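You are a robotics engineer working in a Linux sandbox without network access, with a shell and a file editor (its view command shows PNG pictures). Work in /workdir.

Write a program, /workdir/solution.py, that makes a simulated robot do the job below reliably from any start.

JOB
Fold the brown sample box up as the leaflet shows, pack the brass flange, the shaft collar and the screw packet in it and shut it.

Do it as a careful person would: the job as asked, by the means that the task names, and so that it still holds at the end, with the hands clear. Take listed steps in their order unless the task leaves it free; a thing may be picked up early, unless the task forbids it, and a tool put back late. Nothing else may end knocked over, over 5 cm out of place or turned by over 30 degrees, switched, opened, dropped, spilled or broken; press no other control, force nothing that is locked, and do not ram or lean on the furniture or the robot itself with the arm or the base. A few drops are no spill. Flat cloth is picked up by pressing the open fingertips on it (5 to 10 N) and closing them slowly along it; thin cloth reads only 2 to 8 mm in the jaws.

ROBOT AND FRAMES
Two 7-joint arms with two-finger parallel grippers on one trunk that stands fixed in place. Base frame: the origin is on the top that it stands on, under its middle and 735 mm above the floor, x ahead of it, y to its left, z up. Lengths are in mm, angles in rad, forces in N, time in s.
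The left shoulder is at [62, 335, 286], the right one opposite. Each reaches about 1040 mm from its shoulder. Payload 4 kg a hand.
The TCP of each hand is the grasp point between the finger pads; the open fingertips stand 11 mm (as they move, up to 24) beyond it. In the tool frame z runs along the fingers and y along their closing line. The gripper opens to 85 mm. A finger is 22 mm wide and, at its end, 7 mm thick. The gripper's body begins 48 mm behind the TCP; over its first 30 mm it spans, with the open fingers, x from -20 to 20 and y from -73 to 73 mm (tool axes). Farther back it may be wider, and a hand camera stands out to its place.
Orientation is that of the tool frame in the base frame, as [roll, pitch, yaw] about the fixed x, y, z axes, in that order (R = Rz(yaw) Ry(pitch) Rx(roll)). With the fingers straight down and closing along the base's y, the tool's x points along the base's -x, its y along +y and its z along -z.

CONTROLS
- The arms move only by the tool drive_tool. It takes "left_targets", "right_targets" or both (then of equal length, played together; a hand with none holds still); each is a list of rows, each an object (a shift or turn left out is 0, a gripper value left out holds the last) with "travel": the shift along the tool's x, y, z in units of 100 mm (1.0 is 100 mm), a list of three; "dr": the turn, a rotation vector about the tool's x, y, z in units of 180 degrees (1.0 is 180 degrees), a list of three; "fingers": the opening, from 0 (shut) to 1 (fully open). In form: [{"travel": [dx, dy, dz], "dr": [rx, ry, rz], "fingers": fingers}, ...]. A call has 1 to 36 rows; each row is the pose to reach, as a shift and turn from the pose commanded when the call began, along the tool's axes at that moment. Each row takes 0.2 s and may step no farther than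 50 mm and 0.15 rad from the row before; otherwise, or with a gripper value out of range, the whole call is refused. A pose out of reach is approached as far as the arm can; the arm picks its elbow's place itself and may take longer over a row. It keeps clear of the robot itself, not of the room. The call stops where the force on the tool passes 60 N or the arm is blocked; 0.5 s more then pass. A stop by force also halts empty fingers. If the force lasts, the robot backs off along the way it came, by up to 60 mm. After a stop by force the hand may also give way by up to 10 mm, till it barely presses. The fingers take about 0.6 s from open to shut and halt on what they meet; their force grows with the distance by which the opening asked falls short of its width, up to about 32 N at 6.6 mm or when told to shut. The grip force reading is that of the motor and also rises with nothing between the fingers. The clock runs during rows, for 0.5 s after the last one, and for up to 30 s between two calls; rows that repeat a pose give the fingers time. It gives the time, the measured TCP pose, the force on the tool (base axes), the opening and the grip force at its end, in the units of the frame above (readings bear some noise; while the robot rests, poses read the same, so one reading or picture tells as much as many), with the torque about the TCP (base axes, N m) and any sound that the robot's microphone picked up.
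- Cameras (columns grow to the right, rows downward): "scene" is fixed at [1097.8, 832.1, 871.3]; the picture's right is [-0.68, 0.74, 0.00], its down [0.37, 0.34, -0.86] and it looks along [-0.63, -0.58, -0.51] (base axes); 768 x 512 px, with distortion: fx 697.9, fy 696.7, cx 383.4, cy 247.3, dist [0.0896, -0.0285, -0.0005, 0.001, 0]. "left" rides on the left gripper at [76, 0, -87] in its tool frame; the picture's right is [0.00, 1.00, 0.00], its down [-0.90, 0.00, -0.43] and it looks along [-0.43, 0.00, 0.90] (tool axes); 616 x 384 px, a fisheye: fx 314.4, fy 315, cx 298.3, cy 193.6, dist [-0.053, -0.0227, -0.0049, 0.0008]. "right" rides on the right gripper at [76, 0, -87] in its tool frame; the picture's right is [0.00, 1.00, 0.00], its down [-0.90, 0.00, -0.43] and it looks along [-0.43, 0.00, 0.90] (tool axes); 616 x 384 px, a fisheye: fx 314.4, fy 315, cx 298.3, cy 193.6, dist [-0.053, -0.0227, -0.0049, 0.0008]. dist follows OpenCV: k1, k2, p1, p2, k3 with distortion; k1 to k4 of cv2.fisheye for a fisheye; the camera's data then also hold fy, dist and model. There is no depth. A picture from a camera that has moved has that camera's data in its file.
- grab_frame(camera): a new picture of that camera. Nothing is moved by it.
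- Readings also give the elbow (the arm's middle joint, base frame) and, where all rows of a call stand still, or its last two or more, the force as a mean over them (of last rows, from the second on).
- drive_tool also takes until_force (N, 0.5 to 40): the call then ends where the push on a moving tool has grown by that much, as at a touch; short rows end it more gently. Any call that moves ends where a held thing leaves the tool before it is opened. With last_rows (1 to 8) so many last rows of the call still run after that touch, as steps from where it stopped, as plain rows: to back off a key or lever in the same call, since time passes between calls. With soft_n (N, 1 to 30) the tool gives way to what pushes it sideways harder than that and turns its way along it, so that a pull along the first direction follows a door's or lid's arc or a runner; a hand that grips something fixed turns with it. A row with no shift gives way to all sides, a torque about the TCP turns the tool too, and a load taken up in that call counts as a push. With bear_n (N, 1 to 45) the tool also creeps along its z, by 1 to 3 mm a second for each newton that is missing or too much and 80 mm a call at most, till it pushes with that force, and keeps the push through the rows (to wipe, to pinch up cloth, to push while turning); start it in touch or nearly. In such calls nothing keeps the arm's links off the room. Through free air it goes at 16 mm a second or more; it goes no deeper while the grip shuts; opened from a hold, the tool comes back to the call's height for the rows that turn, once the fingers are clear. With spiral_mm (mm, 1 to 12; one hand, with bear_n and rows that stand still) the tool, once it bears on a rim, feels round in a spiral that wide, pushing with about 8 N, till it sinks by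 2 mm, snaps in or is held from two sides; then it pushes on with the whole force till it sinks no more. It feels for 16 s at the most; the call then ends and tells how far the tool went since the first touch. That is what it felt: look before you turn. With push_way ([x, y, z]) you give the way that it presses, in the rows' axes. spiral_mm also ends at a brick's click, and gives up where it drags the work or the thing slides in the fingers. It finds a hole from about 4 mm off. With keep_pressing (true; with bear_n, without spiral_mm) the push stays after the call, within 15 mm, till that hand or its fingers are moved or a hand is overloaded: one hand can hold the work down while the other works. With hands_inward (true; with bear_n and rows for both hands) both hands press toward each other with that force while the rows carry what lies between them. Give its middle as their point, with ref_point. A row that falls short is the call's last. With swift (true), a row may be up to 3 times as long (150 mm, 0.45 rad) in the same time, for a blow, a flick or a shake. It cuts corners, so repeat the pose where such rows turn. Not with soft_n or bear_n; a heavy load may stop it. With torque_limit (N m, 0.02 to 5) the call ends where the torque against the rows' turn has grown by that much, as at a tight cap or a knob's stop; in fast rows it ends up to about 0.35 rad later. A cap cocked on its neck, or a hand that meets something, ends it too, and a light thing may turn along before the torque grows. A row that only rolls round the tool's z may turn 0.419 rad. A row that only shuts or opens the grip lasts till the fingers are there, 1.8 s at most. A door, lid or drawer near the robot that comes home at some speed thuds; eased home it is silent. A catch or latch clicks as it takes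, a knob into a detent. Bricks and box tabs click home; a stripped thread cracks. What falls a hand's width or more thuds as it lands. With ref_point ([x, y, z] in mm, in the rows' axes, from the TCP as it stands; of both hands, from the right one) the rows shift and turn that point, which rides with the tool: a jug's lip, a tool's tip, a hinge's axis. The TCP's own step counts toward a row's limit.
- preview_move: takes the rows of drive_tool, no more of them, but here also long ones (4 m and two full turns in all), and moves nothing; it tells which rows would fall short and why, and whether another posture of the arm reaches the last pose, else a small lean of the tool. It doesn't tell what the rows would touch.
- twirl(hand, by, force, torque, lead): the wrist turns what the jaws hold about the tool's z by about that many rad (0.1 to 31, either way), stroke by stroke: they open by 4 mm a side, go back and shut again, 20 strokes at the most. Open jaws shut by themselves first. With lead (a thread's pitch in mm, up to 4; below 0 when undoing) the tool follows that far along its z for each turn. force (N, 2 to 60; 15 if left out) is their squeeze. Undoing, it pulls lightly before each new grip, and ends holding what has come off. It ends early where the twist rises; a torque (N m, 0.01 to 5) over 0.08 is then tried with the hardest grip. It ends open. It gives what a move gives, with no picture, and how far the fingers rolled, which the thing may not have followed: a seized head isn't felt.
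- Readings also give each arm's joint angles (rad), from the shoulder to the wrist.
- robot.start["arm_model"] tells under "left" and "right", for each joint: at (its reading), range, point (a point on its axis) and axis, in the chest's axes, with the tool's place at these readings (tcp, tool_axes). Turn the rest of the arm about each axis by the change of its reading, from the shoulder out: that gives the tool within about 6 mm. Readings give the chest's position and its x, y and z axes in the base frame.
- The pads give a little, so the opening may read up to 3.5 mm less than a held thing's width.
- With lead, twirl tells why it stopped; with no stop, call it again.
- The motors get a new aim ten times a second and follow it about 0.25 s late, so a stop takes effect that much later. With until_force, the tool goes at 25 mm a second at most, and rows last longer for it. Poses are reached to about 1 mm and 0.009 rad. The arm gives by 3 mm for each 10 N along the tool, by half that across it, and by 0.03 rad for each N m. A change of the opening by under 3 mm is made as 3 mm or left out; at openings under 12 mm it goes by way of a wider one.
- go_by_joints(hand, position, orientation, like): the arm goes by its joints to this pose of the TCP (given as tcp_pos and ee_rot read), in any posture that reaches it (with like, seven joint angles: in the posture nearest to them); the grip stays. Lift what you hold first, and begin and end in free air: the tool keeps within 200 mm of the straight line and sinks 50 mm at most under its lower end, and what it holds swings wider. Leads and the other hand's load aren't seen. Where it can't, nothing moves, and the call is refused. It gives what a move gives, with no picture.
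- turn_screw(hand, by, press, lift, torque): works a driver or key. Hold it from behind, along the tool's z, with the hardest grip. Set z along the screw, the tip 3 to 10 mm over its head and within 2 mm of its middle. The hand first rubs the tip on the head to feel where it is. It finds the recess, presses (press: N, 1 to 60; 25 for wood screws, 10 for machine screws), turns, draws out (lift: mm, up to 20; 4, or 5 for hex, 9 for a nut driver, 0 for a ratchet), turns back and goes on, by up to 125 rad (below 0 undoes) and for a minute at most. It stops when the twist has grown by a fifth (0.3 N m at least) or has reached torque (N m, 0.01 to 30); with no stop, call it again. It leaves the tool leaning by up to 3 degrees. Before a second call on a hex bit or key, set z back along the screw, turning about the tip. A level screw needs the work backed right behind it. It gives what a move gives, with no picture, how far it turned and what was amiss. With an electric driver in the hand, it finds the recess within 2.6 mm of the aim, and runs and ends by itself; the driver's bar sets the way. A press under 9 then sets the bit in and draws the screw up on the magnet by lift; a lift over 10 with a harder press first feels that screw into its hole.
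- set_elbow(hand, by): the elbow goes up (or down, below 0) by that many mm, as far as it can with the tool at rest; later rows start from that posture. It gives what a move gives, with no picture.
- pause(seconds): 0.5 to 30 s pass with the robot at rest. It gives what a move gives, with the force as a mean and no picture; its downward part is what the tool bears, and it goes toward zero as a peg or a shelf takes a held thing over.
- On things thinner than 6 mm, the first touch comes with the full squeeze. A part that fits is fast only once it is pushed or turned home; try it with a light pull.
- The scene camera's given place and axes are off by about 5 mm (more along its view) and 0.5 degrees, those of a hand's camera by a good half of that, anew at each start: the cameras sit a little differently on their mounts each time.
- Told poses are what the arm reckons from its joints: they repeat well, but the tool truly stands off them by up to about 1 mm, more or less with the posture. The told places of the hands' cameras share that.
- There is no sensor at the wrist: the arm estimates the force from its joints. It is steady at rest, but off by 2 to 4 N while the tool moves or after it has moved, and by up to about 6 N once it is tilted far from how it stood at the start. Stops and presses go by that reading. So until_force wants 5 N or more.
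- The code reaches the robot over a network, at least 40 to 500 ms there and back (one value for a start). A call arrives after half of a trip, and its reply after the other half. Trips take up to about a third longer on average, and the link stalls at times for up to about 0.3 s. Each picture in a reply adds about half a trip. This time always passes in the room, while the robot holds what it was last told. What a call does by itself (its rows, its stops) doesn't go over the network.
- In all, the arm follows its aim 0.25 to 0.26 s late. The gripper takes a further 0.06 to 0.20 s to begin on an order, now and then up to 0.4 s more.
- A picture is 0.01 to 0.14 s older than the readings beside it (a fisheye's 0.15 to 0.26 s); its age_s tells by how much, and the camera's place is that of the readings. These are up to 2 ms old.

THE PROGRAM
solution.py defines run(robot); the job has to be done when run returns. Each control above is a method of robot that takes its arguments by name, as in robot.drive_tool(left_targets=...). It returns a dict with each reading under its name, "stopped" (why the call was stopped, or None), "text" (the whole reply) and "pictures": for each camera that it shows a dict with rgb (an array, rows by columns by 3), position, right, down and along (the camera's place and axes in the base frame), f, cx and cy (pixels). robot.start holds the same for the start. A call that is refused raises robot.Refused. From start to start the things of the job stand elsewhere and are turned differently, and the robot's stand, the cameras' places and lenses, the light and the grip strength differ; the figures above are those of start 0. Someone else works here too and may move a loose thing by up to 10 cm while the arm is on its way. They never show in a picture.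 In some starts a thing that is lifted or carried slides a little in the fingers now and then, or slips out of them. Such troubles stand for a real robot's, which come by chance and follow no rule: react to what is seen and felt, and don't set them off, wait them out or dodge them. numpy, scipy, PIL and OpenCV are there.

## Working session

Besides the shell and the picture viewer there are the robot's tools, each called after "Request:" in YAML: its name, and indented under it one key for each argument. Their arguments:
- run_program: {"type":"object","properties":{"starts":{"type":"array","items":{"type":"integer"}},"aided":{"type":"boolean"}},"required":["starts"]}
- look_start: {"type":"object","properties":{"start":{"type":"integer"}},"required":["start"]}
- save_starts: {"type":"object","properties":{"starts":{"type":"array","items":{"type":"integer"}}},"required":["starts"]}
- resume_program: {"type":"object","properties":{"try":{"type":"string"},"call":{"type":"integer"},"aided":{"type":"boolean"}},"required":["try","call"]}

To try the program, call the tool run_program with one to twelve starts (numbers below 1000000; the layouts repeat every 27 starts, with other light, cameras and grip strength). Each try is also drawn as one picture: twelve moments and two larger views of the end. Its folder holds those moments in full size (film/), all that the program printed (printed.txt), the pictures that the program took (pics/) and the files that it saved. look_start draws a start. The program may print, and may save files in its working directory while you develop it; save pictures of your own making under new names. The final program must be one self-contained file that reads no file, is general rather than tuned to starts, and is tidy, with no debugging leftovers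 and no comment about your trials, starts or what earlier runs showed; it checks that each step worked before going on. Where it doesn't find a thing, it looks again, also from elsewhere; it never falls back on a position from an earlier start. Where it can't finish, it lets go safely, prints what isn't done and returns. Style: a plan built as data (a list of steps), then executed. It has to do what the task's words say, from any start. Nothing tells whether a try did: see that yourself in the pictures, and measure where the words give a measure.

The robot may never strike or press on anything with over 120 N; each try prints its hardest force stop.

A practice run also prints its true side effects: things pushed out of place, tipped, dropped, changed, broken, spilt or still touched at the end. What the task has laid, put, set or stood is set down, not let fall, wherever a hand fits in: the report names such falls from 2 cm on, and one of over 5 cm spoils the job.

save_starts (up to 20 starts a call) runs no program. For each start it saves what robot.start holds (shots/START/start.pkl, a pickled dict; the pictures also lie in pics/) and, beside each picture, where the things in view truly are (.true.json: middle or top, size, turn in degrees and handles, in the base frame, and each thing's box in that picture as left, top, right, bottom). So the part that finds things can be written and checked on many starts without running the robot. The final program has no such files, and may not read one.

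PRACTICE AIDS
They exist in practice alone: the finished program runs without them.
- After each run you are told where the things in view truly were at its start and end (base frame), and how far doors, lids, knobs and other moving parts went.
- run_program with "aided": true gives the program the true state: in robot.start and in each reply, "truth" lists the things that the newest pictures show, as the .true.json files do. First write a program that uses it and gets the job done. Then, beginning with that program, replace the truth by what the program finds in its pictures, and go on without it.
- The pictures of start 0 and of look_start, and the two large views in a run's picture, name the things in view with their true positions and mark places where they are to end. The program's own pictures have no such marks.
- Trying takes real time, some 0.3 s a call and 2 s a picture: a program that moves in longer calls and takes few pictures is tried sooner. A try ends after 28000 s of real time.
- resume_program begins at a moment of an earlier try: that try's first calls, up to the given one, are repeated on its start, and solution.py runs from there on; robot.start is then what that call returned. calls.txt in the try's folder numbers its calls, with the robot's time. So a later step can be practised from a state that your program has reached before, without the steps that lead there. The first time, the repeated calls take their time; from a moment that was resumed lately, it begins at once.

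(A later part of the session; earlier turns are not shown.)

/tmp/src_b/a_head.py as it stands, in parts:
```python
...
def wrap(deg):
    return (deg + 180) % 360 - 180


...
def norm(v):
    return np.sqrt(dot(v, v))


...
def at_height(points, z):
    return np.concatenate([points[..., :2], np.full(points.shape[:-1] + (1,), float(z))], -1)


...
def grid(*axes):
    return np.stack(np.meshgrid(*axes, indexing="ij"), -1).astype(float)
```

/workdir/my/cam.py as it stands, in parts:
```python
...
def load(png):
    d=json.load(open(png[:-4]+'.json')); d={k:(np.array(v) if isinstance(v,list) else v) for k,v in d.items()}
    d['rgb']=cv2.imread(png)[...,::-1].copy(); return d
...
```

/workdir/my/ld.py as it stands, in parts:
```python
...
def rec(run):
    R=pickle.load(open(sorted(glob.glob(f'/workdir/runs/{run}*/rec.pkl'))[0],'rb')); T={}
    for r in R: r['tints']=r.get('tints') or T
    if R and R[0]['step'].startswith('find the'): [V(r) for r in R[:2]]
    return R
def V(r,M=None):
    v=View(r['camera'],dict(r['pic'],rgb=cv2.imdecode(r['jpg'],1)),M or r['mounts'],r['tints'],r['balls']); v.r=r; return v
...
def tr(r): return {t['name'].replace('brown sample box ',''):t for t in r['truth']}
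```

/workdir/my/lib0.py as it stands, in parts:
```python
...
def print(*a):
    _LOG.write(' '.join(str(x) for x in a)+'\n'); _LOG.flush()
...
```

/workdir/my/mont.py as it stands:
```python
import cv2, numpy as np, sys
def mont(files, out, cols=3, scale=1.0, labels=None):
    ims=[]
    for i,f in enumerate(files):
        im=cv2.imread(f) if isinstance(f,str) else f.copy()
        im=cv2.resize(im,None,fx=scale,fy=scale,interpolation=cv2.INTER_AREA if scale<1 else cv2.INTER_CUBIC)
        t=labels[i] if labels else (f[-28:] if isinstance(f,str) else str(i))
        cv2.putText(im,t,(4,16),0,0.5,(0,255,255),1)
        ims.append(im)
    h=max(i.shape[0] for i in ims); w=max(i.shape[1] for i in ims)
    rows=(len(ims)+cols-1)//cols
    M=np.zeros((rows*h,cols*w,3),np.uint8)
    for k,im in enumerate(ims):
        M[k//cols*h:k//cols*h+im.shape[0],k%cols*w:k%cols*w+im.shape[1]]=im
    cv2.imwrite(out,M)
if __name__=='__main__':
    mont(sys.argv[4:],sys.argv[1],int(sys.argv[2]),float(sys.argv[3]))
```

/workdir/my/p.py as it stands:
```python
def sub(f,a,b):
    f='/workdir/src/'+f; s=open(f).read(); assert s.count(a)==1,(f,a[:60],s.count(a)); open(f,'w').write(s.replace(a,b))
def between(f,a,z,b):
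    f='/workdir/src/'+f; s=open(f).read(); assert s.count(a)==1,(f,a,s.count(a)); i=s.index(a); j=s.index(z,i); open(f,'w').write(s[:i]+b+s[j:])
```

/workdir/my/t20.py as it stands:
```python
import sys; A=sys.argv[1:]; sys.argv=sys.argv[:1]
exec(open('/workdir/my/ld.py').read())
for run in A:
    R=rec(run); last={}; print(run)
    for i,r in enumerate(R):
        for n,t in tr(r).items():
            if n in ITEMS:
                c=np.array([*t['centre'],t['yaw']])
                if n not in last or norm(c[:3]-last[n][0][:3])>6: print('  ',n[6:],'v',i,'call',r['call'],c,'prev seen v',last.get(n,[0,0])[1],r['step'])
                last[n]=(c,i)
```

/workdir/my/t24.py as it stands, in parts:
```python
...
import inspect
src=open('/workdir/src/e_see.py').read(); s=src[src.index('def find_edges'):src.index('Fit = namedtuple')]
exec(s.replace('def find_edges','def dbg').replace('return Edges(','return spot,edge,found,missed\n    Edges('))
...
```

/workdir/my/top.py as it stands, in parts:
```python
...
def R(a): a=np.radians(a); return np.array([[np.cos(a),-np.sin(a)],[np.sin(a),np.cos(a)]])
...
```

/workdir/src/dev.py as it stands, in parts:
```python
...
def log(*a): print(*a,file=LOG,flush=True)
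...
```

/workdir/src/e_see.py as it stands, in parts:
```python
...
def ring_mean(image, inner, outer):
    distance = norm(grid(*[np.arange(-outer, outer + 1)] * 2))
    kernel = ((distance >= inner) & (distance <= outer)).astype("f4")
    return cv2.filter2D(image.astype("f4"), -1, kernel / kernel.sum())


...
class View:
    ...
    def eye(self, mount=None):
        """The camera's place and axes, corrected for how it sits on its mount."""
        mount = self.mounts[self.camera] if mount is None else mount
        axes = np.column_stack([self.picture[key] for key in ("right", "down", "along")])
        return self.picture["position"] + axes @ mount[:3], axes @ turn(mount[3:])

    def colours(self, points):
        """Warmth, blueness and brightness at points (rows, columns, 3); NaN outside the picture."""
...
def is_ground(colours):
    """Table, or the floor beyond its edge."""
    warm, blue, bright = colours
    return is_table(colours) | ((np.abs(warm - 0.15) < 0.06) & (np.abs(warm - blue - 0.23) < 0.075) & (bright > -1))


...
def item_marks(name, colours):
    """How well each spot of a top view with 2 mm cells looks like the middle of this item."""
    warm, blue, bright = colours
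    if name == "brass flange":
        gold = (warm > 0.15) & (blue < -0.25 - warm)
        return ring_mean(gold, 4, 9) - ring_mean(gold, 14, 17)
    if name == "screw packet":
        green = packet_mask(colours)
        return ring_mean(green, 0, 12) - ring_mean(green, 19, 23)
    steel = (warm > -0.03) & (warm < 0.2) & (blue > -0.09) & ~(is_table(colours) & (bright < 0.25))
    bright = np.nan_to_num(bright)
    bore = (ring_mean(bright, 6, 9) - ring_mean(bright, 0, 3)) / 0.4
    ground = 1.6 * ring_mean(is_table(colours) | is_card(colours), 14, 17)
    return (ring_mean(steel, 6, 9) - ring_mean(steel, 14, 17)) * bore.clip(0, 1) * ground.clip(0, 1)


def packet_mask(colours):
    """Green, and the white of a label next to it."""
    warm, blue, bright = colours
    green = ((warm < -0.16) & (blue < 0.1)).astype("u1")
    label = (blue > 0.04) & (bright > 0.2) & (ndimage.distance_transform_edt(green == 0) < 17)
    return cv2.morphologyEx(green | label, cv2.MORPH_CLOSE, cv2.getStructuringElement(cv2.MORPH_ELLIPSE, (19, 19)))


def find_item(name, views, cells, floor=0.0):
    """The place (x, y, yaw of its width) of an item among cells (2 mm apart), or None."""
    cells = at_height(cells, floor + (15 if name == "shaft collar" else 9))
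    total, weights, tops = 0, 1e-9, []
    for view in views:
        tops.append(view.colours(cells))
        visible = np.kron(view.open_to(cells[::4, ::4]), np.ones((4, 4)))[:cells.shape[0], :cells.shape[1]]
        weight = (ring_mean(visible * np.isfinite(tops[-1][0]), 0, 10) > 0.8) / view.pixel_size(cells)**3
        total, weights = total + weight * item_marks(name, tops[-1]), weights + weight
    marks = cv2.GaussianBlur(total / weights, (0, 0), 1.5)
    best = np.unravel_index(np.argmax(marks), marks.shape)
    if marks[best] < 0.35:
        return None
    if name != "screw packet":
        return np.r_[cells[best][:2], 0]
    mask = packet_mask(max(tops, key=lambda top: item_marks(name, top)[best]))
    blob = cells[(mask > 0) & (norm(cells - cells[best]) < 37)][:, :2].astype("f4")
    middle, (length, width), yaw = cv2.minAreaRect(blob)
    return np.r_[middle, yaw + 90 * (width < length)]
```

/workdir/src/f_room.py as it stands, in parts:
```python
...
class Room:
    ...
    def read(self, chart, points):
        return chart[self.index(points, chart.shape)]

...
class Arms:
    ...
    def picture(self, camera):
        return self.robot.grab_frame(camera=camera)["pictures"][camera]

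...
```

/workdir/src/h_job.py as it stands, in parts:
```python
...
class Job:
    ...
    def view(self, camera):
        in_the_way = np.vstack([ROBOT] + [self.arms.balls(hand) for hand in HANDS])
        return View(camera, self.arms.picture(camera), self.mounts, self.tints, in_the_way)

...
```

```bash
cd /workdir; cat src/dev.py; cat my/p.py my/mk.sh my/sum.sh my/l.sh my/pl.py; cat my/mock.py
```

```text
# ---- dev hooks
import pickle, time
np.set_printoptions(precision=1, suppress=True, linewidth=200)
LOG=open('log.txt','w'); REC=[]; TRUTH={}; D={'step':'','calls':0,'t0':time.time()}
def log(*a): print(*a,file=LOG,flush=True)
def short(n): return ''.join(w[0] for w in n.split())
class Spy:
    def __init__(s,r): s._r=r; s.Refused=r.Refused; s.start=r.start
    def __getattr__(s,n):
        def f(**k):
            r=getattr(s._r,n)(**k); D['calls']+=1; D['t']=r.get('t',D.get('t'))
            if n=='grab_frame':
                D['truth']=r.get('truth') or []
                for t in D['truth']: TRUTH[t['name'].replace('brown sample box ','')]=t
            else:
                if r['stopped']: log('   STOP',D['calls'],n,r['stopped'][:90])
                if 'short by' in r['text']: log('   SHORT',D['calls'],[l for l in r['text'].split('\n') if 'short by' in l][0][:160])
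                if 'heard' in r['text']: log('   HEARD',D['calls'],[l for l in r['text'].split('\n') if 'heard' in l][0][:80])
                if n=='set_elbow': D['elbows']=D.get('elbows',0)+1
                if n=='go_by_joints': log('  ',n,k['hand'],np.round(r[k['hand']+'_joint angles'],2).tolist())
                for h in HANDS:
                    q=np.array(r[h+'_joint angles'])
                    if h+'_targets' in k:
                        if q[1]<0.03 or abs(q[6])>2.9 or abs(q[4])>2.6 or abs(q[2])>1.3: log('   JOINTS',D['calls'],h,q.round(2).tolist())
                        D['fmax']=max(D.get('fmax',0),norm(np.array(r[h+'_wrist_force'])))
            return r
        return f
def true_angles(): return {n:t['now'] for n,t in TRUTH.items() if 'now' in t}
_view=Job.view
def view(s,c):
    v=_view(s,c); v.n=len(REC)
    REC.append(dict(camera=c,pic={k:x for k,x in v.picture.items() if k!='rgb'},jpg=cv2.imencode('.png',v.picture['rgb'])[1],truth=D['truth'],step=D['step'],place=s.place,angles=dict(s.angles),items=dict(s.items),mounts={k:m.copy() for k,m in s.mounts.items()},balls=v.in_the_way,tints=dict(s.tints),call=D['calls']))
    return v
Job.view=view
def err(s):
    b=TRUTH.get('brown sample box')
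    return np.r_[s.place[:2]-b['centre'][:2],wrap(s.place[2]-b['yaw'])] if b else ''
_fit=fit_box
def fit_box(*a,**k):
    f=_fit(*a,**k); D['fits']=D.get('fits','')+f' {len(f.found)}/{len(f.missed)}/{f.spread:.2f}'; return f
def wrap_method(name,after):
    f=getattr(Job,name)
    def g(s,*a):
        r=f(s,*a); after(s,r,*a); return r
    g.__name__=name; setattr(Job,name,g)
def fits(): return D.pop('fits','')
wrap_method('locate',lambda s,r,v,*sh: log('  loc',D['calls'],f'v{len(REC)-1}',s.place,'err',err(s),f'moved {r:.1f}',fits()))
wrap_method('find',lambda s,r,n,v=(): log('  find',D['calls'],f'v{len(REC)-1}',n[6:],r,'err',r[:2]-TRUTH[n]['centre'][:2] if n in TRUTH else '',wrap(2*(r[2]-TRUTH[n]['yaw']+90))/2 if 'pack' in n and n in TRUTH else ''))
wrap_method('calibrate',lambda s,r: log('  cal',s.place,'err',err(s),fits(),s.mounts['left'].round(2).tolist(),s.mounts['right'].round(2).tolist()))
wrap_method('survey',lambda s,r: log('  survey',s.place,'err',err(s),fits()))
wrap_method('bring',lambda s,r,k: log('  way',D['calls'],[w is r[0] for w in s.planner.folds[k].ways].index(True),r[1],'margin %.0f'%s.planner.fold_margins(k,s.place[None]).max()))
_fold=Job.fold
def fold(s,k):
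    try: _fold(s,k)
    finally: log('  true',{short(n):int(a) for n,a in true_angles().items() if abs(a)>2},'\n  mine',{short(n):int(a) for n,a in s.angles.items()},'fmax %.0f'%D.pop('fmax',0))
Job.fold=fold
_grip=Arms.grip
def grip(s,h,g):
    r=_grip(s,h,g)
    if g==0: log('  grip',D['calls'],h,r,s.reply[h+'_gripper_force'],tip_of(s.measured(h)),s.reply[h+'_wrist_force'])
    return r
Arms.grip=grip
def before(name,text):
    f=getattr(Job,name)
    def g(s,*a): log('  '+name,D['calls'],text(s,*a)); return f(s,*a)
    setattr(Job,name,g)
before('transfer',lambda s,n,g,a,b,fl:f'{n[6:]} {g.hand} lean {g.lean} w {g.width} {a} -> {b}')
before('slide',lambda s,sl:f'{sl.hand} {sl.grip.p[0]:.0f} n={len(sl.places)} -> {sl.places[-1]}')
before('drag',lambda s,sl:f'-> {sl.places[-1]}')
_drive=Arms.drive
def drive(s,h,rows,o):
    n=_drive(s,h,rows,o); m=s.measured(h); d=m.p-rows[-1].p; a=norm(Rotation.from_matrix(m.R.T@rows[-1].R).as_rotvec(degrees=True))
    if tip_of(m)[2]>80 and (norm(d)>1 or a>.7): log('  mine sync',D['calls'],h,d,'%.1f'%a)
    return n
Arms.drive=drive
STATES={}
def staged(i,what,f):
    def g(job,*a):
        D['step']=what; log(f"{what} [call {D['calls']} t={D.get('t',0):.0f} real={time.time()-D['t0']:.0f}]")
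        STATES[D['calls']]=pickle.dumps((i,{k:v for k,v in job.__dict__.items() if k not in('room','arms','planner','overviews')},{h:tuple(p) for h,p in job.arms.told.items()},D.get('plan'),TRUTH))
        pickle.dump(STATES,open('states.pkl','wb'))
        if what==STOP_AT: raise SystemExit
        try: r=getattr(job,f.__name__)(*a)
        except Trouble as e: log('  TROUBLE',D['calls'],str(e)[:90]); raise
        if f.__name__=='lay_out':
            p=job.planner; pickle.dump((job.room.table.astype('f4'),job.room.tall.astype('f4'),job.room.field.astype('f2'),[f.name for f in p.folds],p.onward),open('plan.pkl','wb'))
        return r
    return g
STOP_AT=None
PLAN=[(w,staged(i,w,f),*a) for i,(w,f,*a) in enumerate(PLAN)]
_run=run
def run(robot):
    try: _run(Spy(robot))
    except SystemExit: pass
    finally: pickle.dump(REC,open('rec.pkl','wb'))
def resume0(robot,run,v,call):
    r=pickle.load(open(f'/workdir/runs/{run}/rec.pkl','rb'))[v]; j=Job(Spy(robot)); j.place,j.angles,j.items=r['place'],r['angles'],r['items']; j.mounts.update(r['mounts']); j.note_things(); D['calls']=call; return j
def resume(robot,run,call,replan=False):
    i,state,told,plan,truth=pickle.loads(pickle.load(open(f'/workdir/runs/{run}/states.pkl','rb'))[call]); TRUTH.update(truth)
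    j=Job(Spy(robot)); j.__dict__.update(state); j.arms.told={h:Pose(*p) for h,p in told.items()}; D['calls']=call; D['plan']=plan or run; j.note_things()
    j.room.table,j.room.tall,field,names,onward=pickle.load(open(f"/workdir/runs/{D['plan']}/plan.pkl",'rb')); j.room.field=field.astype('f4')
    p=j.planner=Planner.__new__(Planner); p.room,p.costs,p.grips,p.onward=j.room,{},{},onward
    folds=[next(f for f in FOLDS if f.name==n) for n in names]; p.work_back(folds,(),0)
    for k in range(len(folds)): p.grips[k]=list(product(HANDS,pinches(p.before[k]))) or [(None,None)]
    if replan: p.work_back(folds,range(max(0,PLAN[i][2] if 'fold the' in PLAN[i][0] else TRAY_FOLDS),len(folds)),np.zeros(len(PLACES)))
    return j,i
def go_on(run_name,call,stop=None,replan=False):
    def run(robot):
        global Job,PLAN,STOP_AT
        j,i=resume(robot,run_name,call,replan); Job=lambda r:j; PLAN=PLAN[i:]; STOP_AT=stop
        try: _run(None)
        except SystemExit: pass
        finally: pickle.dump(REC,open('rec.pkl','wb'))
    return run
def ang(): return ' '.join(f'{short(n)}={a:.0f}' for n,a in true_angles().items() if abs(a)>.4)
def tplace(): b=TRUTH['brown sample box']; return np.r_[b['centre'][:2],b['yaw']]
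def watch(j,k,fine=(),upto=None,pick=None):
    ways=FOLDS[k].ways; m=way_margins(j.room,ways,j.place[None])[...,0]; i,w=pick or np.unravel_index(np.argmax(m.clip(None,14)),m.shape)
    way=ways[i]; A=j.arms; hands={'work':HANDS[w],'hold':HANDS[1-w]}; j.hover(hands,way); log(FOLDS[k].name,len(ways),i,w,'%.0f'%m.max())
    play(j,hands,way[:upto],fine); return hands
def play(j,hands,way,fine=()):
    A=j.arms; old={}
    for n,st in enumerate(way):
        h=hands[st.role]; P=[carried(p,j.place) for p in st.poses]
        for part in ([[p] for p in P] if n in fine else [P]):
            try: A.move(h,part,st.step)
            except Trouble as e: log('TROUBLE',str(e)[:60])
            F=turn(-UP*j.place[2])@A.reply[h+'_wrist_force']; o=A.reply[h+'_opening']; t=in_box_frame(tip_of(A.measured(h)),j.place)
            if not st.press:
                j.view(hands['work']); now={short(a):round(b) for a,b in true_angles().items()}; now['|']=str(tplace().astype(int))
                log(f"#{D['calls']} s{n}{st.role[0]} v{len(REC)-1}",t.round().astype(int),'F',F.round().astype(int),f'o{o:.0f}',' '.join(f'{a}={b}' for a,b in now.items() if old.get(a,0)!=b)); old=now
        if st.press: A.press(h,st.press); j.view(h) if n else 0; log('  pressed',in_box_frame(tip_of(A.measured(h)),j.place),A.reply[h+'_wrist_force'],ang() if n else '')
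        if st.dwell: A.wait(st.dwell)
def saving(f):
    def run(robot):
        try: f(robot)
        finally: pickle.dump(REC,open('rec.pkl','wb'))
    return run
TRIES=6

def quick(j,hands,way,off=(0,0),see=()):
    A=j.arms; place=within((*off,0),j.place)
    for n,st in enumerate(way):
        h=hands[st.role]
        try: A.move(h,[carried(p,place) for p in st.poses],st.step)
        except Trouble as e: log('TROUBLE',str(e)[:60])
        if st.press: A.press(h,st.press)
        F=turn(-UP*j.place[2])@A.reply[h+'_wrist_force']; o=A.reply[h+'_opening']; t=in_box_frame(tip_of(A.measured(h)),place)
        if n in see: j.view(hands['work'])
        log(f"s{n}{st.role[0]}",t.round().astype(int),'F',F.round().astype(int),f'o{o:.0f}',' '.join(w for w in ang().split() if w[:2] in SHOW) if n in see else '')
        if st.dwell: A.wait(st.dwell)
SHOW=('fw','wt','iw')
def sub(f,a,b):
    f='/workdir/src/'+f; s=open(f).read(); assert s.count(a)==1,(f,a[:60],s.count(a)); open(f,'w').write(s.replace(a,b))
def between(f,a,z,b):
    f='/workdir/src/'+f; s=open(f).read(); assert s.count(a)==1,(f,a,s.count(a)); i=s.index(a); j=s.index(z,i); open(f,'w').write(s[:i]+b+s[j:])
cd /workdir/src; cat [a-i]_*.py $1 > ../solution.py
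for d in /workdir/runs/$1_*; do echo "=== $(basename $d)"; grep -v -E "^  (loc|find|cal|survey|way|mine)|^(unfold|find the|check the|choose)|JOINTS" $d/log.txt | sed -e "s/[{}',]//g; s/: /=/g; s/  */ /g; s/real=[0-9]*//; s/^fold the //" | cut -c1-${2:-130}; done
cat /workdir/runs/$1*/log.txt | grep -v "mine sync" | sed "s/[{}',]//g; s/: /=/g; s/  */ /g" | cut -c1-${2:-130}
exec(open('/workdir/my/ld.py').read())
def planner(run):
    room=Room(); d=sorted(glob.glob(f'/workdir/runs/{run}*'))[0]
    room.table,room.tall,field,names,onward=pickle.load(open(d+'/plan.pkl','rb')); room.field=field.astype('f4')
    p=Planner.__new__(Planner); p.room,p.costs,p.grips,p.onward=room,{},{},onward
    folds=[next(f for f in FOLDS if f.name==n) for n in names]; p.work_back(folds,(),0)
    for k in range(len(folds)): p.grips[k]=list(product(HANDS,pinches(p.before[k]))) or [(None,None)]
    return p
import sys; ARGS=sys.argv[1:]; sys.argv=sys.argv[:1]
exec(open('/workdir/my/t5.py').read())
class Mock:
    class Refused(Exception): pass
    def __init__(s,n):
        s.start=pickle.load(open(f'/workdir/shots/{n}/start.pkl','rb')); s.r=dict(s.start); s.calls=s.rows=s.pics=0; s.width=None; s.high=0
    def out(s): s.calls+=1; return dict(s.r,text='',stopped=None)
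    def drive_tool(s,**k):
        for h in HANDS:
            if h+'_targets' in k:
                R=Rotation.from_euler('xyz',s.r[h+'_ee_rot']).as_matrix(); p=np.array(s.r[h+'_tcp_pos']); t=k[h+'_targets'][-1]; s.rows+=len(k[h+'_targets'])
                p=p+R@np.array(t['travel'])*100; R=R@turn(np.array(t['dr'])*180)
                s.r[h+'_tcp_pos']=p; s.r[h+'_ee_rot']=Rotation.from_matrix(R).as_euler('xyz'); s.r[h+'_opening']=max(t['fingers']*85,s.width or 0)
                w=wrist_of(Pose(p,R,0)); s.r[h+'_elbow']=w-FOREARM*forearm_of(h,w)[0]; s.r[h+'_joint angles']=[0,.3,0,1,0,1,0]; s.high=max(s.high,s.job.arms.told[h].p[2]*0+tip_of(Pose(p,R,s.width or 0))[2] if len(s.job.arms.load[h]) else 0)
        return s.out()
    def pause(s,**k): return s.out()
    set_elbow=pause
class MJ(Job):
    def view(s,c): s.arms.robot.pics+=1
    def survey(s):
        s.overview(0); T=things(s.n); b=T['brown sample box']; s.place=np.array([*b['centre'][:2],b['yaw']]); r=fake_room(s.n); s.room.__dict__.update(r.__dict__)
        for n in ITEMS: s.items[n]=np.array([*T[n]['centre'][:2],T[n]['yaw']-90 if 'packet' in n else 0])
        s.note_things()
    def confirm(s,h): pass
    def calibrate(s): s.look_round(1); s.look_round(0)
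    def lay_out(s):
        f=f'/tmp/plan{s.n}.pkl'
        if os.path.exists(f): s.planner=pickle.load(open(f,'rb')); s.planner.room=s.room
        else:
            Job.lay_out(s); s.planner.room=None; pickle.dump(s.planner,open(f,'wb')); s.planner.room=s.room
    def locate(s,v): s.angles={**s.angles,**s.bending[1]}; s.bending={},{}; s.note_things(); return 0
    def find(s,n,v=()):
        if s.tg is not None and s.tg[1]: s.items[n]=s.tg[0]
        if s.tg is not None: s.tg[1]=True
        s.note_things(); return s.items[n]
    def transfer(s,n,g,a,b,fl):
        print(f' <{n[6:9]} {g.hand[0]} lean{np.degrees(np.arccos(-g.pose.R[2,2])):.0f} {b[:2].astype(int) if not fl else "box"}>',end=''); s.arms.robot.width=g.width; s.tg=[b,False]
        try: Job.transfer(s,n,g,a,b,fl)
        finally: s.arms.robot.width=None; s.tg=None
    def slide(s,sl): print(' slide',sl.places[-1].astype(int),end=''); Job.slide(s,sl)
    def drag(s,sl): print(' drag',end=''); Job.drag(s,sl)
_route=Arms.route
def route(s,h,a,g,**k):
    t=time.time(); r=_route(s,h,a,g,**k); g=g[0]
    if r and time.time()-t>1.5: print(' (%.0fs)'%(time.time()-t),end='')
    def d(p): return f'{tip_of(p).astype(int)} b{bearing_of(h,p):.0f} r{norm((wrist_of(p)-SHOULDER[h])[:2]):.0f} roll{roll_of(h,p):.0f} lean{np.degrees(np.arccos(-p.R[2,2])):.0f}'
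    if r is None and os.environ.get('V'): print('\n   FAIL',h,'load',len(s.load[h]),d(a),s.leeway(h,[a]).astype(int),'->',d(g),s.leeway(h,[g]).astype(int),'direct',s.leeway(h,glide(h,a,g)).astype(int),'other',tip_of(s.told[OTHER[h]]).astype(int),'%.1fs'%(time.time()-t))
    if r and len(s.load[h]): s.robot.high=max(s.robot.high,max(tip_of(p._replace(gap=40))[2] for p in r))
    return r
Arms.route=route
search_box=lambda v,a,around,*r: np.array(around)
for n in map(int,ARGS):
    t=time.time(); m=Mock(n); j=MJ(m); j.n=n; m.job=j; j.tg=None; print(n,end=':')
    for name,f,*a in PLAN:
        try: getattr(j,f.__name__)(*a)
        except Trouble as e: print(' !!',name,e,end=''); break
    print(' | high %.0f'%m.high,m.calls,m.rows,m.pics,'%.0fs'%(time.time()-t),flush=True)
```

```bash
cd /workdir; ls runs | tail -30; cat my/ld.py my/vw.py; grep -n "find.*packet" runs/*start60/log.txt | tail -12 | cut -c1-200
```

```text
070_start24
071_start27
071_start29
071_start39
071_start40
071_start43
071_start45
071_start46
071_start49
072_start40
073_start40
074_start40
075_start40
076_start40
077_start54
077_start56
077_start60
077_start61
077_start65
077_start66
077_start69
077_start70
077_start72
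077_start74
077_start79
077_start80
078_start79
079_start79
080_start79
081_start79
import sys,time,pickle,json,glob,os
sys.path.insert(0,'/workdir/my')
from cam import load
from top import things
from mont import mont
for f in sorted(glob.glob('/workdir/src/[a-h]_*.py')): exec(compile(open(f).read(),f,'exec'))
np.set_printoptions(precision=1,suppress=True,linewidth=170)
def survey(run):
    TT={}; M={c:np.zeros(6) for c in('left','right','scene')}
    return [View(c,p,M,TT,np.vstack([ROBOT]+[arm_balls(h,Pose(*told[h])) for h in HANDS])) for c,p,tr,told in pickle.load(open(f'/workdir/runs/{run}/survey.pkl','rb'))]
def rec(run):
    R=pickle.load(open(sorted(glob.glob(f'/workdir/runs/{run}*/rec.pkl'))[0],'rb')); T={}
    for r in R: r['tints']=r.get('tints') or T
    if R and R[0]['step'].startswith('find the'): [V(r) for r in R[:2]]
    return R
def V(r,M=None):
    v=View(r['camera'],dict(r['pic'],rgb=cv2.imdecode(r['jpg'],1)),M or r['mounts'],r['tints'],r['balls']); v.r=r; return v
def bgr(r): return cv2.imdecode(r['jpg'],1)[...,::-1].copy()
def tr(r): return {t['name'].replace('brown sample box ',''):t for t in r['truth']}
import sys; A=sys.argv[1:]; sys.argv=sys.argv[:1]
exec(open('/workdir/my/ld.py').read())
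R=rec(A[0]); ims=[]
for a in A[1:]:
    im=bgr(R[int(a)]); cv2.putText(im,a,(8,24),0,.8,(0,255,255),2); ims.append(im)
n=2 if len(ims)<=4 else 3
while len(ims)%n: ims.append(0*ims[0])
cv2.imwrite('/workdir/my/a.png',np.vstack([np.hstack(ims[i:i+n]) for i in range(0,len(ims),n)]))
5:  find 19 v5 packet [243.7 264.3 151.7] err [-0.3  1.3] -1.3007545471191406
18:  find 35 v10 packet [242.5 263.1 152.1] err [-1.5  0.1] -0.897247314453125
22:  find 45 v11 packet [310.  419.7  90. ] err [-1.  -1.3] 0.0
154:  find 341 v88 packet [310.  421.7 180. ] err [-1.   0.7] -90.0
162:  find 355 v91 packet [310.  421.7  90. ] err [-1.  -0.3] 0.0
166:  find 357 v92 packet [312.6 426.1 174.8] err [1.6 4.1] 84.80557250976562
172:  find 366 v95 packet [308.6 421.1  90. ] err [-2.4 -0.9] 0.0
175:  find 378 v96 packet [252.  -1. 180.] err [ 1. -1.] 0.0
177:  find 381 v97 packet [249.  -1. 180.] err [-2. -1.] 0.0
184:  find 401 v101 packet [104.4  97.4 111.8] err [-1.6 -0.6] 0.8014068603515625
189:  find 404 v102 packet [105.7  99.6 111.3] err [-0.3  1.6] 0.2505054473876953
192:  find 421 v105 packet [200.8 167.9 101.3] err [ 1.8 -5.1] 1.3099327087402344
```

```bash
cd /workdir; cat > my/t32.py <<'E'
import sys; A=sys.argv[1:]; sys.argv=sys.argv[:1]
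exec(open('/workdir/my/ld.py').read())
ims=[]
for a in A:
    run,v=a.split(':'); R=rec(run); r=R[int(v)]; view=V(r); c=tr(r)['screw packet']['centre']
    cells=at_height(grid(*[np.arange(x-80,x+80,2) for x in c[:2]]),9)
    col=view.colours(cells); m=packet_mask(col); warm,blue,bright=col
    view2=V(r); view2.colour=view.picture['rgb'].astype('f4'); rgb=np.nan_to_num(np.moveaxis(view2.colours(cells),0,-1))[...,::-1].astype('u1')
    g=((warm<-.16)&(blue<.1)); l=(blue>.04)&(bright>.2)
    mm=np.dstack([l*255,g*255,m*128]).astype('u1')
    im=cv2.resize(np.vstack([rgb,mm]),None,fx=4,fy=4,interpolation=cv2.INTER_NEAREST); ims.append(im)
    print(a,find_item('screw packet',[view],cells),c,tr(r)['screw packet']['yaw'])
cv2.imwrite('/workdir/my/a.png',np.hstack(ims))
E
python my/t32.py 077_start60:88 077_start60:91 077_start60:92 077_start60:95
```

```text
077_start60:88 [311.8 425.3 175.6] [311.0, 421.0, 9.0] 0.0
077_start60:91 [309. 422.  90.] [311.0, 422.0, 9.0] 0.0
077_start60:92 [311.2 417.5   2.4] [311.0, 422.0, 9.0] 0.0
077_start60:95 [309. 421.  90.] [311.0, 422.0, 9.0] 0.0
```

View /workdir/my/a.png

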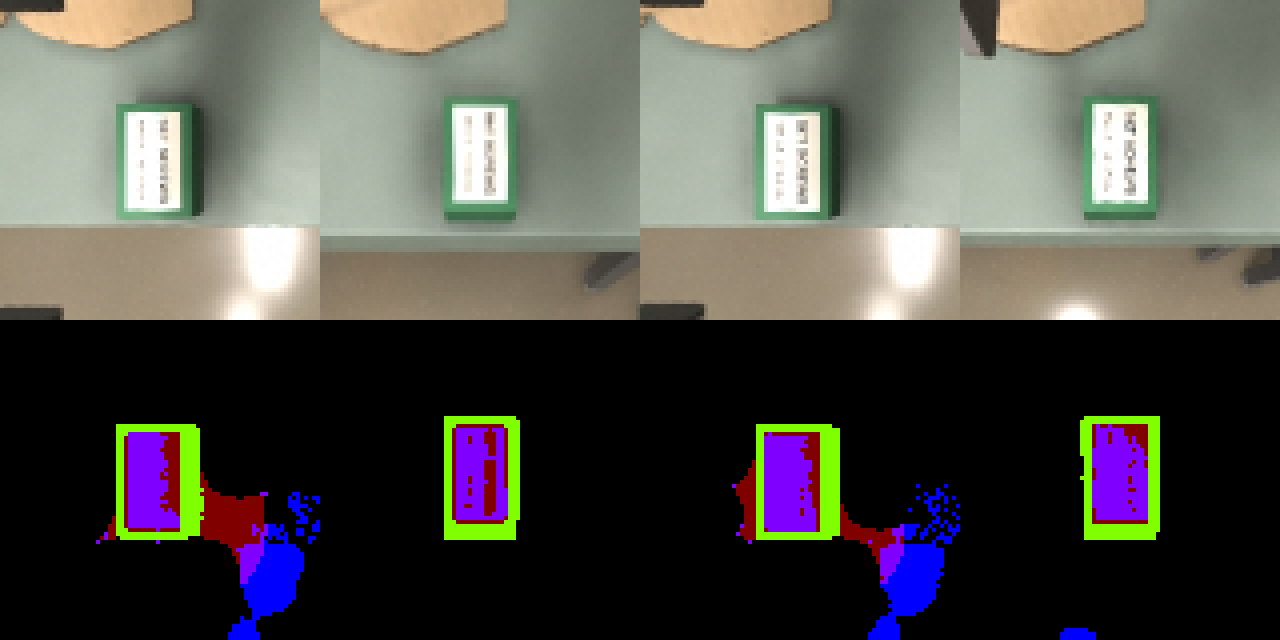

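```bash
cd /workdir; cat > my/t33.py <<'E'
import sys; A=sys.argv[1:]; sys.argv=sys.argv[:1]
exec(open('/workdir/my/ld.py').read())
import re as RE
rows=[]
for d in sorted(sum([glob.glob(f'/workdir/runs/{a}*') for a in A],[])):
    run=os.path.basename(d)
    try: R=rec(run)
    except Exception as e: continue
    for l in open(d+'/log.txt'):
        m=RE.match(r'  find \d+ v(\d+) packet',l)
        if not m: continue
        v=int(m[1]); r=R[v]; T=tr(r)
        vs=[V(x) for x in R[:6]] if v==5 else [V(r)]
        if v==5:
            for x in R[:6]: T={**tr(x),**T}
        if 'screw packet' not in T: continue
        c=T['screw packet']['centre']; yaw=T['screw packet']['yaw']-90
        cells=at_height(grid(*[np.arange(round(x)-80,round(x)+80,2) for x in c[:2]]),9)
        tops=[w.colours(cells) for w in vs]
        rows.append((run,v,c,yaw,cells,tops,[w.eye()[0] for w in vs]))
pickle.dump(rows,open('/tmp/pk.pkl','wb')); print(len(rows))
E
python my/t33.py 077 071 070 06; cat > my/t34.py <<'E'
exec(open('/workdir/my/ld.py').read())
rows=pickle.load(open('/tmp/pk.pkl','rb'))
def rect(blob):
    middle,(l,w),yaw=cv2.minAreaRect(blob[:,:2].astype('f4')); return np.r_[middle,yaw+90*(w<l)],sorted((l,w))
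def old(top,cells,best): return rect(cells[(packet_mask(top)>0)&(norm(cells-cells[best])<37)])[0]
def green(top,cells,best):
    g=(top[0]<-.16)&(top[1]<.1); return rect(cells[g&(norm(cells-cells[best])<42)])[0]
def touching(top,cells,best):
    warm,blue,bright=top
    g=((warm<-.16)&(blue<.1)); l=(blue>.04)&(bright>.2)
    lab,n=ndimage.label(l); near=np.unique(lab[(norm(cells-cells[best])<14)&l])
    return rect(cells[(g|np.isin(lab,near))&(norm(cells-cells[best])<40)])[0]
def noground(top,cells,best):
    warm,blue,bright=top
    m=packet_mask(top)&~is_ground(top)
    m=cv2.morphologyEx(m,cv2.MORPH_OPEN,np.ones((3,3),'u1')); lab,n=ndimage.label(m)
    d=norm(cells-cells[best]); k=np.bincount(lab[(d<20)&(lab>0)]).argmax()
    return rect(cells[(lab==k)&(d<40)])[0]
E={}
for run,v,c,yaw,cells,tops,eyes in rows:
    marks=[cv2.GaussianBlur(np.nan_to_num(item_marks('screw packet',t)),(0,0),1.5) for t in tops]
    i=np.argmax([m[40,40] for m in marks]); best=np.unravel_index(np.argmax(marks[i]),marks[i].shape)
    for f in old,green,touching,noground:
        try: r=f(tops[i],cells,best); e=[norm(r[:2]-c[:2]),abs(wrap(2*(r[2]-yaw))/2)]
        except Exception as x: e=[99,99]
        E.setdefault((f.__name__,v==5),[]).append((*e,run,v))
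for k,e in sorted(E.items()):
    a=np.array([x[:2] for x in e]); print(k,len(a),np.percentile(a[:,0],(50,90,98,100)),np.percentile(a[:,1],(50,90,98,100)),[(x[2],x[3]) for x in e if x[0]>5 or x[1]>6][:6])
E
python my/t34.py
```

```text
121
('green', False) 112 [  2.    5.7  15.7 248.1] [ 0.3  1.1 28.8 87. ] [('064_start13', 3), ('064_start22', 3), ('064_start23', 3), ('064_start24', 3), ('064_start7', 3), ('071_start29', 3)]
('green', True) 9 [2.4 8.  8.3 8.3] [ 0.6 27.4 35.  36.9] [('077_start56', 5), ('077_start70', 5), ('077_start72', 5)]
('noground', False) 112 [ 2.6 13.  16.  99. ] [ 0.8  9.9 31.8 99. ] [('064_start13', 3), ('064_start23', 3), ('064_start23', 63), ('064_start24', 3), ('064_start24', 79), ('064_start7', 3)]
('noground', True) 9 [6.  8.1 8.4 8.5] [ 1.6 25.9 33.5 35.5] [('077_start56', 5), ('077_start60', 5), ('077_start61', 5), ('077_start69', 5), ('077_start70', 5), ('077_start72', 5)]
('old', False) 112 [  2.1   5.1   8.9 248.1] [ 0.3  1.5 70.2 87.6] [('064_start22', 3), ('064_start23', 3), ('064_start24', 3), ('064_start7', 3), ('071_start29', 3), ('071_start39', 7)]
('old', True) 9 [2.4 5.5 7.9 8.5] [ 0.4  9.3 32.8 38.6] [('077_start56', 5)]
('touching', False) 112 [  2.    5.1  10.9 248.1] [ 0.3  1.1 15.2 87. ] [('064_start13', 3), ('064_start22', 3), ('064_start23', 3), ('064_start24', 3), ('064_start7', 3), ('071_start29', 3)]
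('touching', True) 9 [2.4 5.  7.6 8.3] [ 0.6 18.1 34.3 38.4] [('077_start56', 5), ('077_start72', 5)]
```

```bash
cd /workdir; python - <<'E'
exec(open('/workdir/my/p.py').read())
between('e_see.py','def packet_mask(colours):','def find_item','''def packet_colours(colours):
    """Green like the packet, and white like its label."""
    warm, blue, bright = colours
    return (warm < -0.16) & (blue < 0.1), (blue > 0.04) & (bright > 0.2)


''')
sub('e_see.py','''        green = packet_mask(colours)
        return ring_mean(green, 0, 12) - ring_mean(green, 19, 23)
''','''        green, white = packet_colours(colours)
        packet = green | (white & (ndimage.distance_transform_edt(~green) < 17))
        packet = cv2.morphologyEx(packet.astype("u1"), cv2.MORPH_CLOSE,
                                  cv2.getStructuringElement(cv2.MORPH_ELLIPSE, (19, 19)))
        return ring_mean(packet, 0, 12) - ring_mean(packet, 19, 23)
''')
between('e_see.py','    mask = packet_mask(max(','    middle, (length','''    green, white = packet_colours(max(tops, key=lambda top: item_marks(name, top)[best]))
    patches, distance = ndimage.label(white)[0], norm(cells - cells[best])
    label = np.isin(patches, patches[white & (distance < 14)]) | (distance < 5)
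    blob = cells[(green | label) & (distance < 40)][:, :2].astype("f4")
''')
E
sh my/l.sh 077_start69 150 | head -70; cat my/t5.py
```

```text
unfold the arms [call 0 t=0 real=2]
 go_by_joints right [-0.59 0.11 0.02 1.7 0.0 1.33 -0.61]
 go_by_joints left [-0.57 0.1 0.05 1.71 -0.01 1.33 -0.6]
find the blank and the items [call 8 t=22 real=20]
 find 20 v5 flange [ 48. 236. 0.] err [5. 4.] 
 find 20 v5 collar [140. 272. 0.] err [-3. 1.] 
 find 20 v5 packet [ 48.7 -160. 60.9] err [5.7 5. ] -10.054603576660156
 survey [177.9 86.9 -63.7] err [-2.1 1.9 0.3] 640/105/0.20
check the cameras [call 20 t=48 real=64]
 cal [179.6 84.5 -63.7] err [-0.4 -0.5 0.3] 379/64/0.22 265/10/0.24 194/11/0.35 44/15/1.25 0/0/100.00 178/6/0.43 62/12/1.68 1609/55/0.17 [1.56 -1.44 -
choose where to fold [call 33 t=73 real=91]
fold the right side [call 33 t=73 real=157]
 transfer 33 collar left lean 40 w 40 [140. 272. 330.] -> [290. 400. 60.]
 find 36 v10 collar [140. 270. 0.] err [-3. -1.] 
 grip 39 left 40.2 39.7 [134.8 272.7 13.2] [-0.8 -0.8 1.1]
 find 46 v11 collar [290.5 400. 0. ] err [ 0.5 -2. ] 
 transfer 46 flange left lean 40 w 28 [ 48. 236. 285.] -> [390. 380. 270.]
 find 50 v12 flange [ 42. 230. 0.] err [-1. -2.] 
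 grip 54 left 30.0 40.3 [ 41.8 234.8 15.8] [0.3 -1.2 0.4]
 find 61 v13 flange [390. 380.1 0. ] err [-1. -2.9] 
 drag 61 -> [140. 100. -60.]
 loc 73 v15 [135.3 103.5 -65. ] err [-0.7 0.5 -0. ] moved 3.4 399/21/0.15
 drag 73 -> [240. 120. -70.]
 loc 84 v17 [218. 115.3 -64.2] err [-1. 0.3 -0.2] moved 2.9 423/4/0.15
 drag 84 -> [140. 140. -60.]
 loc 96 v19 [142.6 139. -66.6] err [-0.4 -2. 0.4] moved 5.4 388/21/0.17
 drag 96 -> [240. 160. -70.]
 loc 107 v21 [216.4 156. -66.3] err [-0.6 -1. -0.3] moved 1.7 421/9/0.15
 drag 107 -> [240. 160. -70.]
 loc 118 v23 [245.5 159.2 -66. ] err [-0.5 -0.8 0. ] moved 1.5 404/9/0.15
 drag 118 -> [240. 160. -70.]
 loc 130 v25 [240.2 160.9 -65.9] err [-0.8 -1.1 0.1] moved 1.0 489/2/0.14
 drag 130 -> [240. 160. -70.]
 loc 141 v27 [241.2 161.1 -65.9] err [0.2 0.1 0.1] moved 1.6 480/1/0.13
 drag 141 -> [240. 160. -70.]
 loc 152 v29 [239.9 160. -65.9] err [-1.1 -1. 0.1] moved 0.2 482/4/0.14
 drag 152 -> [240. 160. -70.]
 loc 164 v31 [240.5 160.9 -65.9] err [-0.5 -0.1 0.1] moved 1.0 482/5/0.13
 drag 164 -> [240. 160. -70.]
 loc 175 v33 [240.1 160.4 -66. ] err [-0.9 0.4 0. ] moved 0.5 477/5/0.13
 true 
 mine fmax 13
 TROUBLE 175 the box cannot be brought within reach
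 loc 183 v35 [239.9 159.6 -65.8] err [-1.1 -0.4 0.2] moved 0.9 483/1/0.14
fold the right side [call 183 t=385 real=513]
 drag 183 -> [240. 160. -70.]
 loc 196 v37 [240.5 160.8 -65.9] err [-0.5 -0.2 0.1] moved 0.9 483/2/0.13
 drag 196 -> [240. 160. -70.]
 loc 207 v39 [240. 160.8 -65.9] err [-1. -0.2 0.1] moved 0.8 480/3/0.13
 drag 207 -> [240. 160. -70.]
 loc 218 v41 [239.8 160.7 -65.8] err [-1.2 -0.3 0.2] moved 0.8 482/1/0.13
 drag 218 -> [240. 160. -70.]
 loc 229 v43 [240.1 160.7 -66. ] err [-0.9 -0.3 0. ] moved 0.8 480/5/0.14
 drag 229 -> [240. 160. -70.]
 loc 240 v45 [240.2 161.1 -65.9] err [-0.8 0.1 0.1] moved 1.1 483/5/0.14
 drag 240 -> [240. 160. -70.]
 loc 251 v47 [240.2 160.2 -65.9] err [-0.8 0.2 0.1] moved 0.3 481/2/0.14
 drag 251 -> [240. 160. -70.]
 loc 262 v49 [239.9 160.5 -66. ] err [-1.1 -0.5 0. ] moved 0.6 479/6/0.14
 drag 262 -> [240. 160. -70.]
 loc 273 v51 [240.4 160.8 -65.9] err [0.4 0.8 0.1] moved 1.0 483/4/0.14
 drag 273 -> [240. 160. -70.]
 loc 284 v53 [239.9 160.1 -65.9] err [-0.1 0.1 0.1] moved 0.2 480/3/0.13
 drag 284 -> [240. 160. -70.]
 loc 295 v55 [240.2 160.6 -66. ] err [0.2 0.6 0. ] moved 0.7 482/4/0.14
 true 
 mine fmax 14
 TROUBLE 295 the box cannot be brought within reach
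 loc 303 v57 [239.9 159.9 -65.8] err [-0.1 -0.1 0.2] moved 0.8 484/3/0.13
fold the right side [call 303 t=596 real=710]
exec(open('/workdir/my/ld.py').read())
def fake_room(s,edge=None):
    T=things(s); r=Room(); X,Y=r.cells[...,0],r.cells[...,1]; B=T['brown sample box']['yaw']<0
    table=(X<(500 if B else edge or 310))&(X>(-120 if B else -260))&(Y>-600)&(Y<(400 if B else 560))
    tall=np.zeros_like(table)
    if B:
        L=T.get('leaflet',{'centre':[400,-350],'yaw':-90}); q=(r.cells-[*L['centre'][:2],0])@turn(UP*L['yaw']); tall=(abs(q[...,0])<210)&(abs(q[...,1])<97)
    else: tall=(X<-70)&(Y>160)&(Y<580)
    r.table=-distance_to(table); r.tall=distance_to(tall)
    r.field=np.minimum(r.field,np.maximum(r.tall[...,None].astype('f4'),r.heights-TALLEST)); r.tall=np.minimum(r.tall,FARTHEST-X)
    return r
def show(P,place):
    for k,f in enumerate(P.folds):
        for sl in P.slides(k,place):
            place=sl.places[-1]; print(' [',sl.hand,len(sl.places),place.astype(int),end=']')
        m=P.fold_margins(k,place[None]); print('',''.join(w[0] for w in f.name.split()),'%.0f'%m.max(),end=';')
    print()
if __name__=='__main__':
  for s in map(int,sys.argv[1:]):
    t=time.time(); r=fake_room(s); b=things(s)["brown sample box"]; place=np.array([*b["centre"][:2],b["yaw"]]); P=Planner(r,FOLDS,place)
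    print(s,place,'%.0f s'%(time.time()-t)); show(P,place)
```

```bash
cd /workdir; grep -l -E "slipped|left the tool" runs/*/log.txt | tr '\n' ' '; echo; grep -B4 -A3 -E "slipped" runs/0[67]*/log.txt | cut -c1-170 | head -60; ls runs/077_start54; grep -A4 -E "^  grip.* [2-5][0-9]\.[0-9] " runs/0[67]*/log.txt | grep -E "left the tool" | cut -c1-170
```

```text
runs/012_start20/log.txt runs/016_start20/log.txt runs/025_start20/log.txt runs/026_start20/log.txt runs/031_start20/log.txt runs/051_start24/log.txt runs/052_start24/log.txt runs/053_start5/log.txt runs/058_start24/log.txt runs/060_start24/log.txt runs/064_start24/log.txt runs/064_start7/log.txt runs/071_start40/log.txt runs/071_start46/log.txt runs/071_start49/log.txt runs/077_start54/log.txt runs/077_start60/log.txt runs/077_start61/log.txt runs/077_start65/log.txt runs/077_start70/log.txt runs/077_start72/log.txt runs/077_start80/log.txt 
calls.txt
film
film.png
log.txt
pics
plan.pkl
printed.txt
rec.pkl
solution.py
states.pkl
runs/077_start61/log.txt-   STOP 360 drive_tool stopped in row 1 (left hand): the held thing left the tool; the commanded pose is now the 
```

```bash
cd /workdir; grep -B7 -A12 "STOP 360" runs/077_start61/log.txt | cut -c1-170; grep -h "left the tool" runs/0[5-7]*/log.txt | wc -l; sed -n 355,364p runs/077_start61/calls.txt | cut -c1-200
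```

```text
  find 353 v92 collar [ 202.6 -348.1    0. ] err [-2.4  0.9] 
pack the shaft collar [call 353 t=741 real=859]
  transfer 353 collar left lean 10 w 40 [ 202.6 -348.1   45. ] -> [276.2  63.6 189.4]
  find 355 v93 collar [ 202.6 -350.1    0. ] err [-2.4 -1.1] 
  mine sync 356 left [-0.   0.9 -1.4] 0.5
  grip 358 left 40.0 29.0 [ 199.3 -352.5    7.9] [0.7, 2.0, 1.4]
  TROUBLE 359 there is no way to the tray
   STOP 360 drive_tool stopped in row 1 (left hand): the held thing left the tool; the commanded pose is now the 
  loc 367 v95 [237.9  40.    9.4] err [-1.1  0.   0.4] moved 0.4  305/7/0.37
  find 369 v96 collar [ 201.9 -348.8    0. ] err [-3.1  1.2] 
pack the shaft collar [call 369 t=766 real=878]
  transfer 369 collar left lean 10 w 40 [ 201.9 -348.8   45. ] -> [276.5  63.6 189.4]
  find 371 v97 collar [ 203.9 -350.8    0. ] err [-1.1 -0.8] 
  grip 374 left 40.0 28.8 [ 201.1 -352.8    7.7] [1.2, 1.5, 1.4]
  TROUBLE 375 there is no way to the tray
  mine sync 378 left [0.4 0.8 1.3] 0.2
  mine sync 380 left [ 0.7  0.3 -0.7] 0.5
  mine sync 382 left [-0.5 -1.5  0.7] 0.4
  mine sync 383 right [ 1.4 -0.1  0. ] 0.5
  loc 384 v99 [238.   41.    9.4] err [-1.   1.   0.4] moved 1.0  250/32/0.37
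26
355 745.5 s grab_frame
356 747.1 s drive_tool
357 748.7 s drive_tool
358 750.4 s drive_tool
359 751.1 s drive_tool
360 751.6 s drive_tool
361 752.4 s drive_tool
362 754.0 s drive_tool
363 757.0 s drive_tool
364 757.1 s grab_frame
```

```bash
cd /workdir; grep -B7 -A7 "STOP 221" runs/077_start80/log.txt | cut -c1-190; sed -n 214,224p runs/077_start80/calls.txt | cut -c1-200; python my/t20.py 077_start80 | head -20
```

```text
   HEARD 212 heard: click, click
  loc 216 v56 [257.5  62.6  20.3] err [-0.5 -0.4  0.3] moved 1.4  207/1/0.24 246/1/0.23
  true {'lbe': 88, 'ls': 91, 'lfe': 89, 'fw': 89, 'rbe': 87, 'rs': 91, 'wt': 95, 'rfe': 89, 'iw': 84} 
  mine {'ls': 92, 'lfe': 90, 'lbe': 88, 'rs': 91, 'rfe': 90, 'rbe': 90, 'fw': 90, 'wt': 91, 'iw': 88} fmax 42
pack the brass flange [call 216 t=530 real=749]
  transfer 216 flange left lean 0 w 28 [290. 481.   0.] -> [213.1  64.3  20.3]
  find 218 v57 flange [290. 481.   0.] err [0. 1.] 
   STOP 221 drive_tool stopped in row 1 (left hand): the force on the tool passed its limit at 60 N (the readings
  TROUBLE 221 the left hand was stopped: stopped in row 1 (left hand): the force on the tool passed its 
  mine sync 224 left [-1.1  0.3 -0.6] 0.3
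  loc 229 v59 [258.   62.8  20.1] err [-0.  -0.2  0.1] moved 0.7  350/1/0.28
  mine sync 230 left [-1.3 -0.   0. ] 0.2
  find 231 v60 flange [208. 435.   0.] err [ 4. -1.] 
pack the brass flange [call 231 t=561 real=772]
  transfer 231 flange left lean 20 w 28 [208. 435.  30.] -> [213.6  64.7  20.1]
214 529.9 s drive_tool
215 530.0 s grab_frame
216 530.3 s grab_frame
217 539.2 s drive_tool
218 539.4 s grab_frame
219 540.4 s drive_tool
220 542.0 s drive_tool
221 544.2 s drive_tool
222 545.1 s drive_tool
223 547.1 s drive_tool
224 550.6 s drive_tool
077_start80
   flange v 0 call 11 [ 12. 110.   9. 101.] prev seen v 0 find the blank and the items
   collar v 0 call 11 [ 89. 166.   9.  82.] prev seen v 0 find the blank and the items
   packet v 0 call 11 [ 134. -212.    9.   90.] prev seen v 0 find the blank and the items
   collar v 11 call 47 [330. 379.   9. 128.] prev seen v 10 fold the right side
   flange v 13 call 63 [ 290.  480.    9. -124.] prev seen v 12 fold the right side
   flange v 58 call 225 [ 204.  436.    9. -123.] prev seen v 57 pack the brass flange
   flange v 62 call 240 [ 200.  143.   23. -133.] prev seen v 61 pack the brass flange
   flange v 63 call 242 [ 214.   64.   57. -133.] prev seen v 62 pack the brass flange
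   flange v 64 call 248 [ 214.   65.   12. -133.] prev seen v 63 pack the brass flange
   collar v 68 call 259 [249. 161.  23. -31.] prev seen v 67 pack the shaft collar
   collar v 69 call 261 [289.  92.  57. -32.] prev seen v 68 pack the shaft collar
   collar v 70 call 267 [289.  92.  12. -32.] prev seen v 69 pack the shaft collar
   packet v 74 call 279 [160. -52.  23.  21.] prev seen v 73 pack the screw packet
   packet v 75 call 281 [267.  40.  57.  20.] prev seen v 74 pack the screw packet
   packet v 76 call 287 [267.  39.  12.  20.] prev seen v 75 pack the screw packet
   flange v 90 call 340 [107. -40.  12. 157.] prev seen v 89 fold the lid flap
   collar v 90 call 340 [ 159. -101.   12. -101.] prev seen v 89 fold the lid flap
   packet v 90 call 340 [101. -97.  12. -50.] prev seen v 89 fold the lid flap
```

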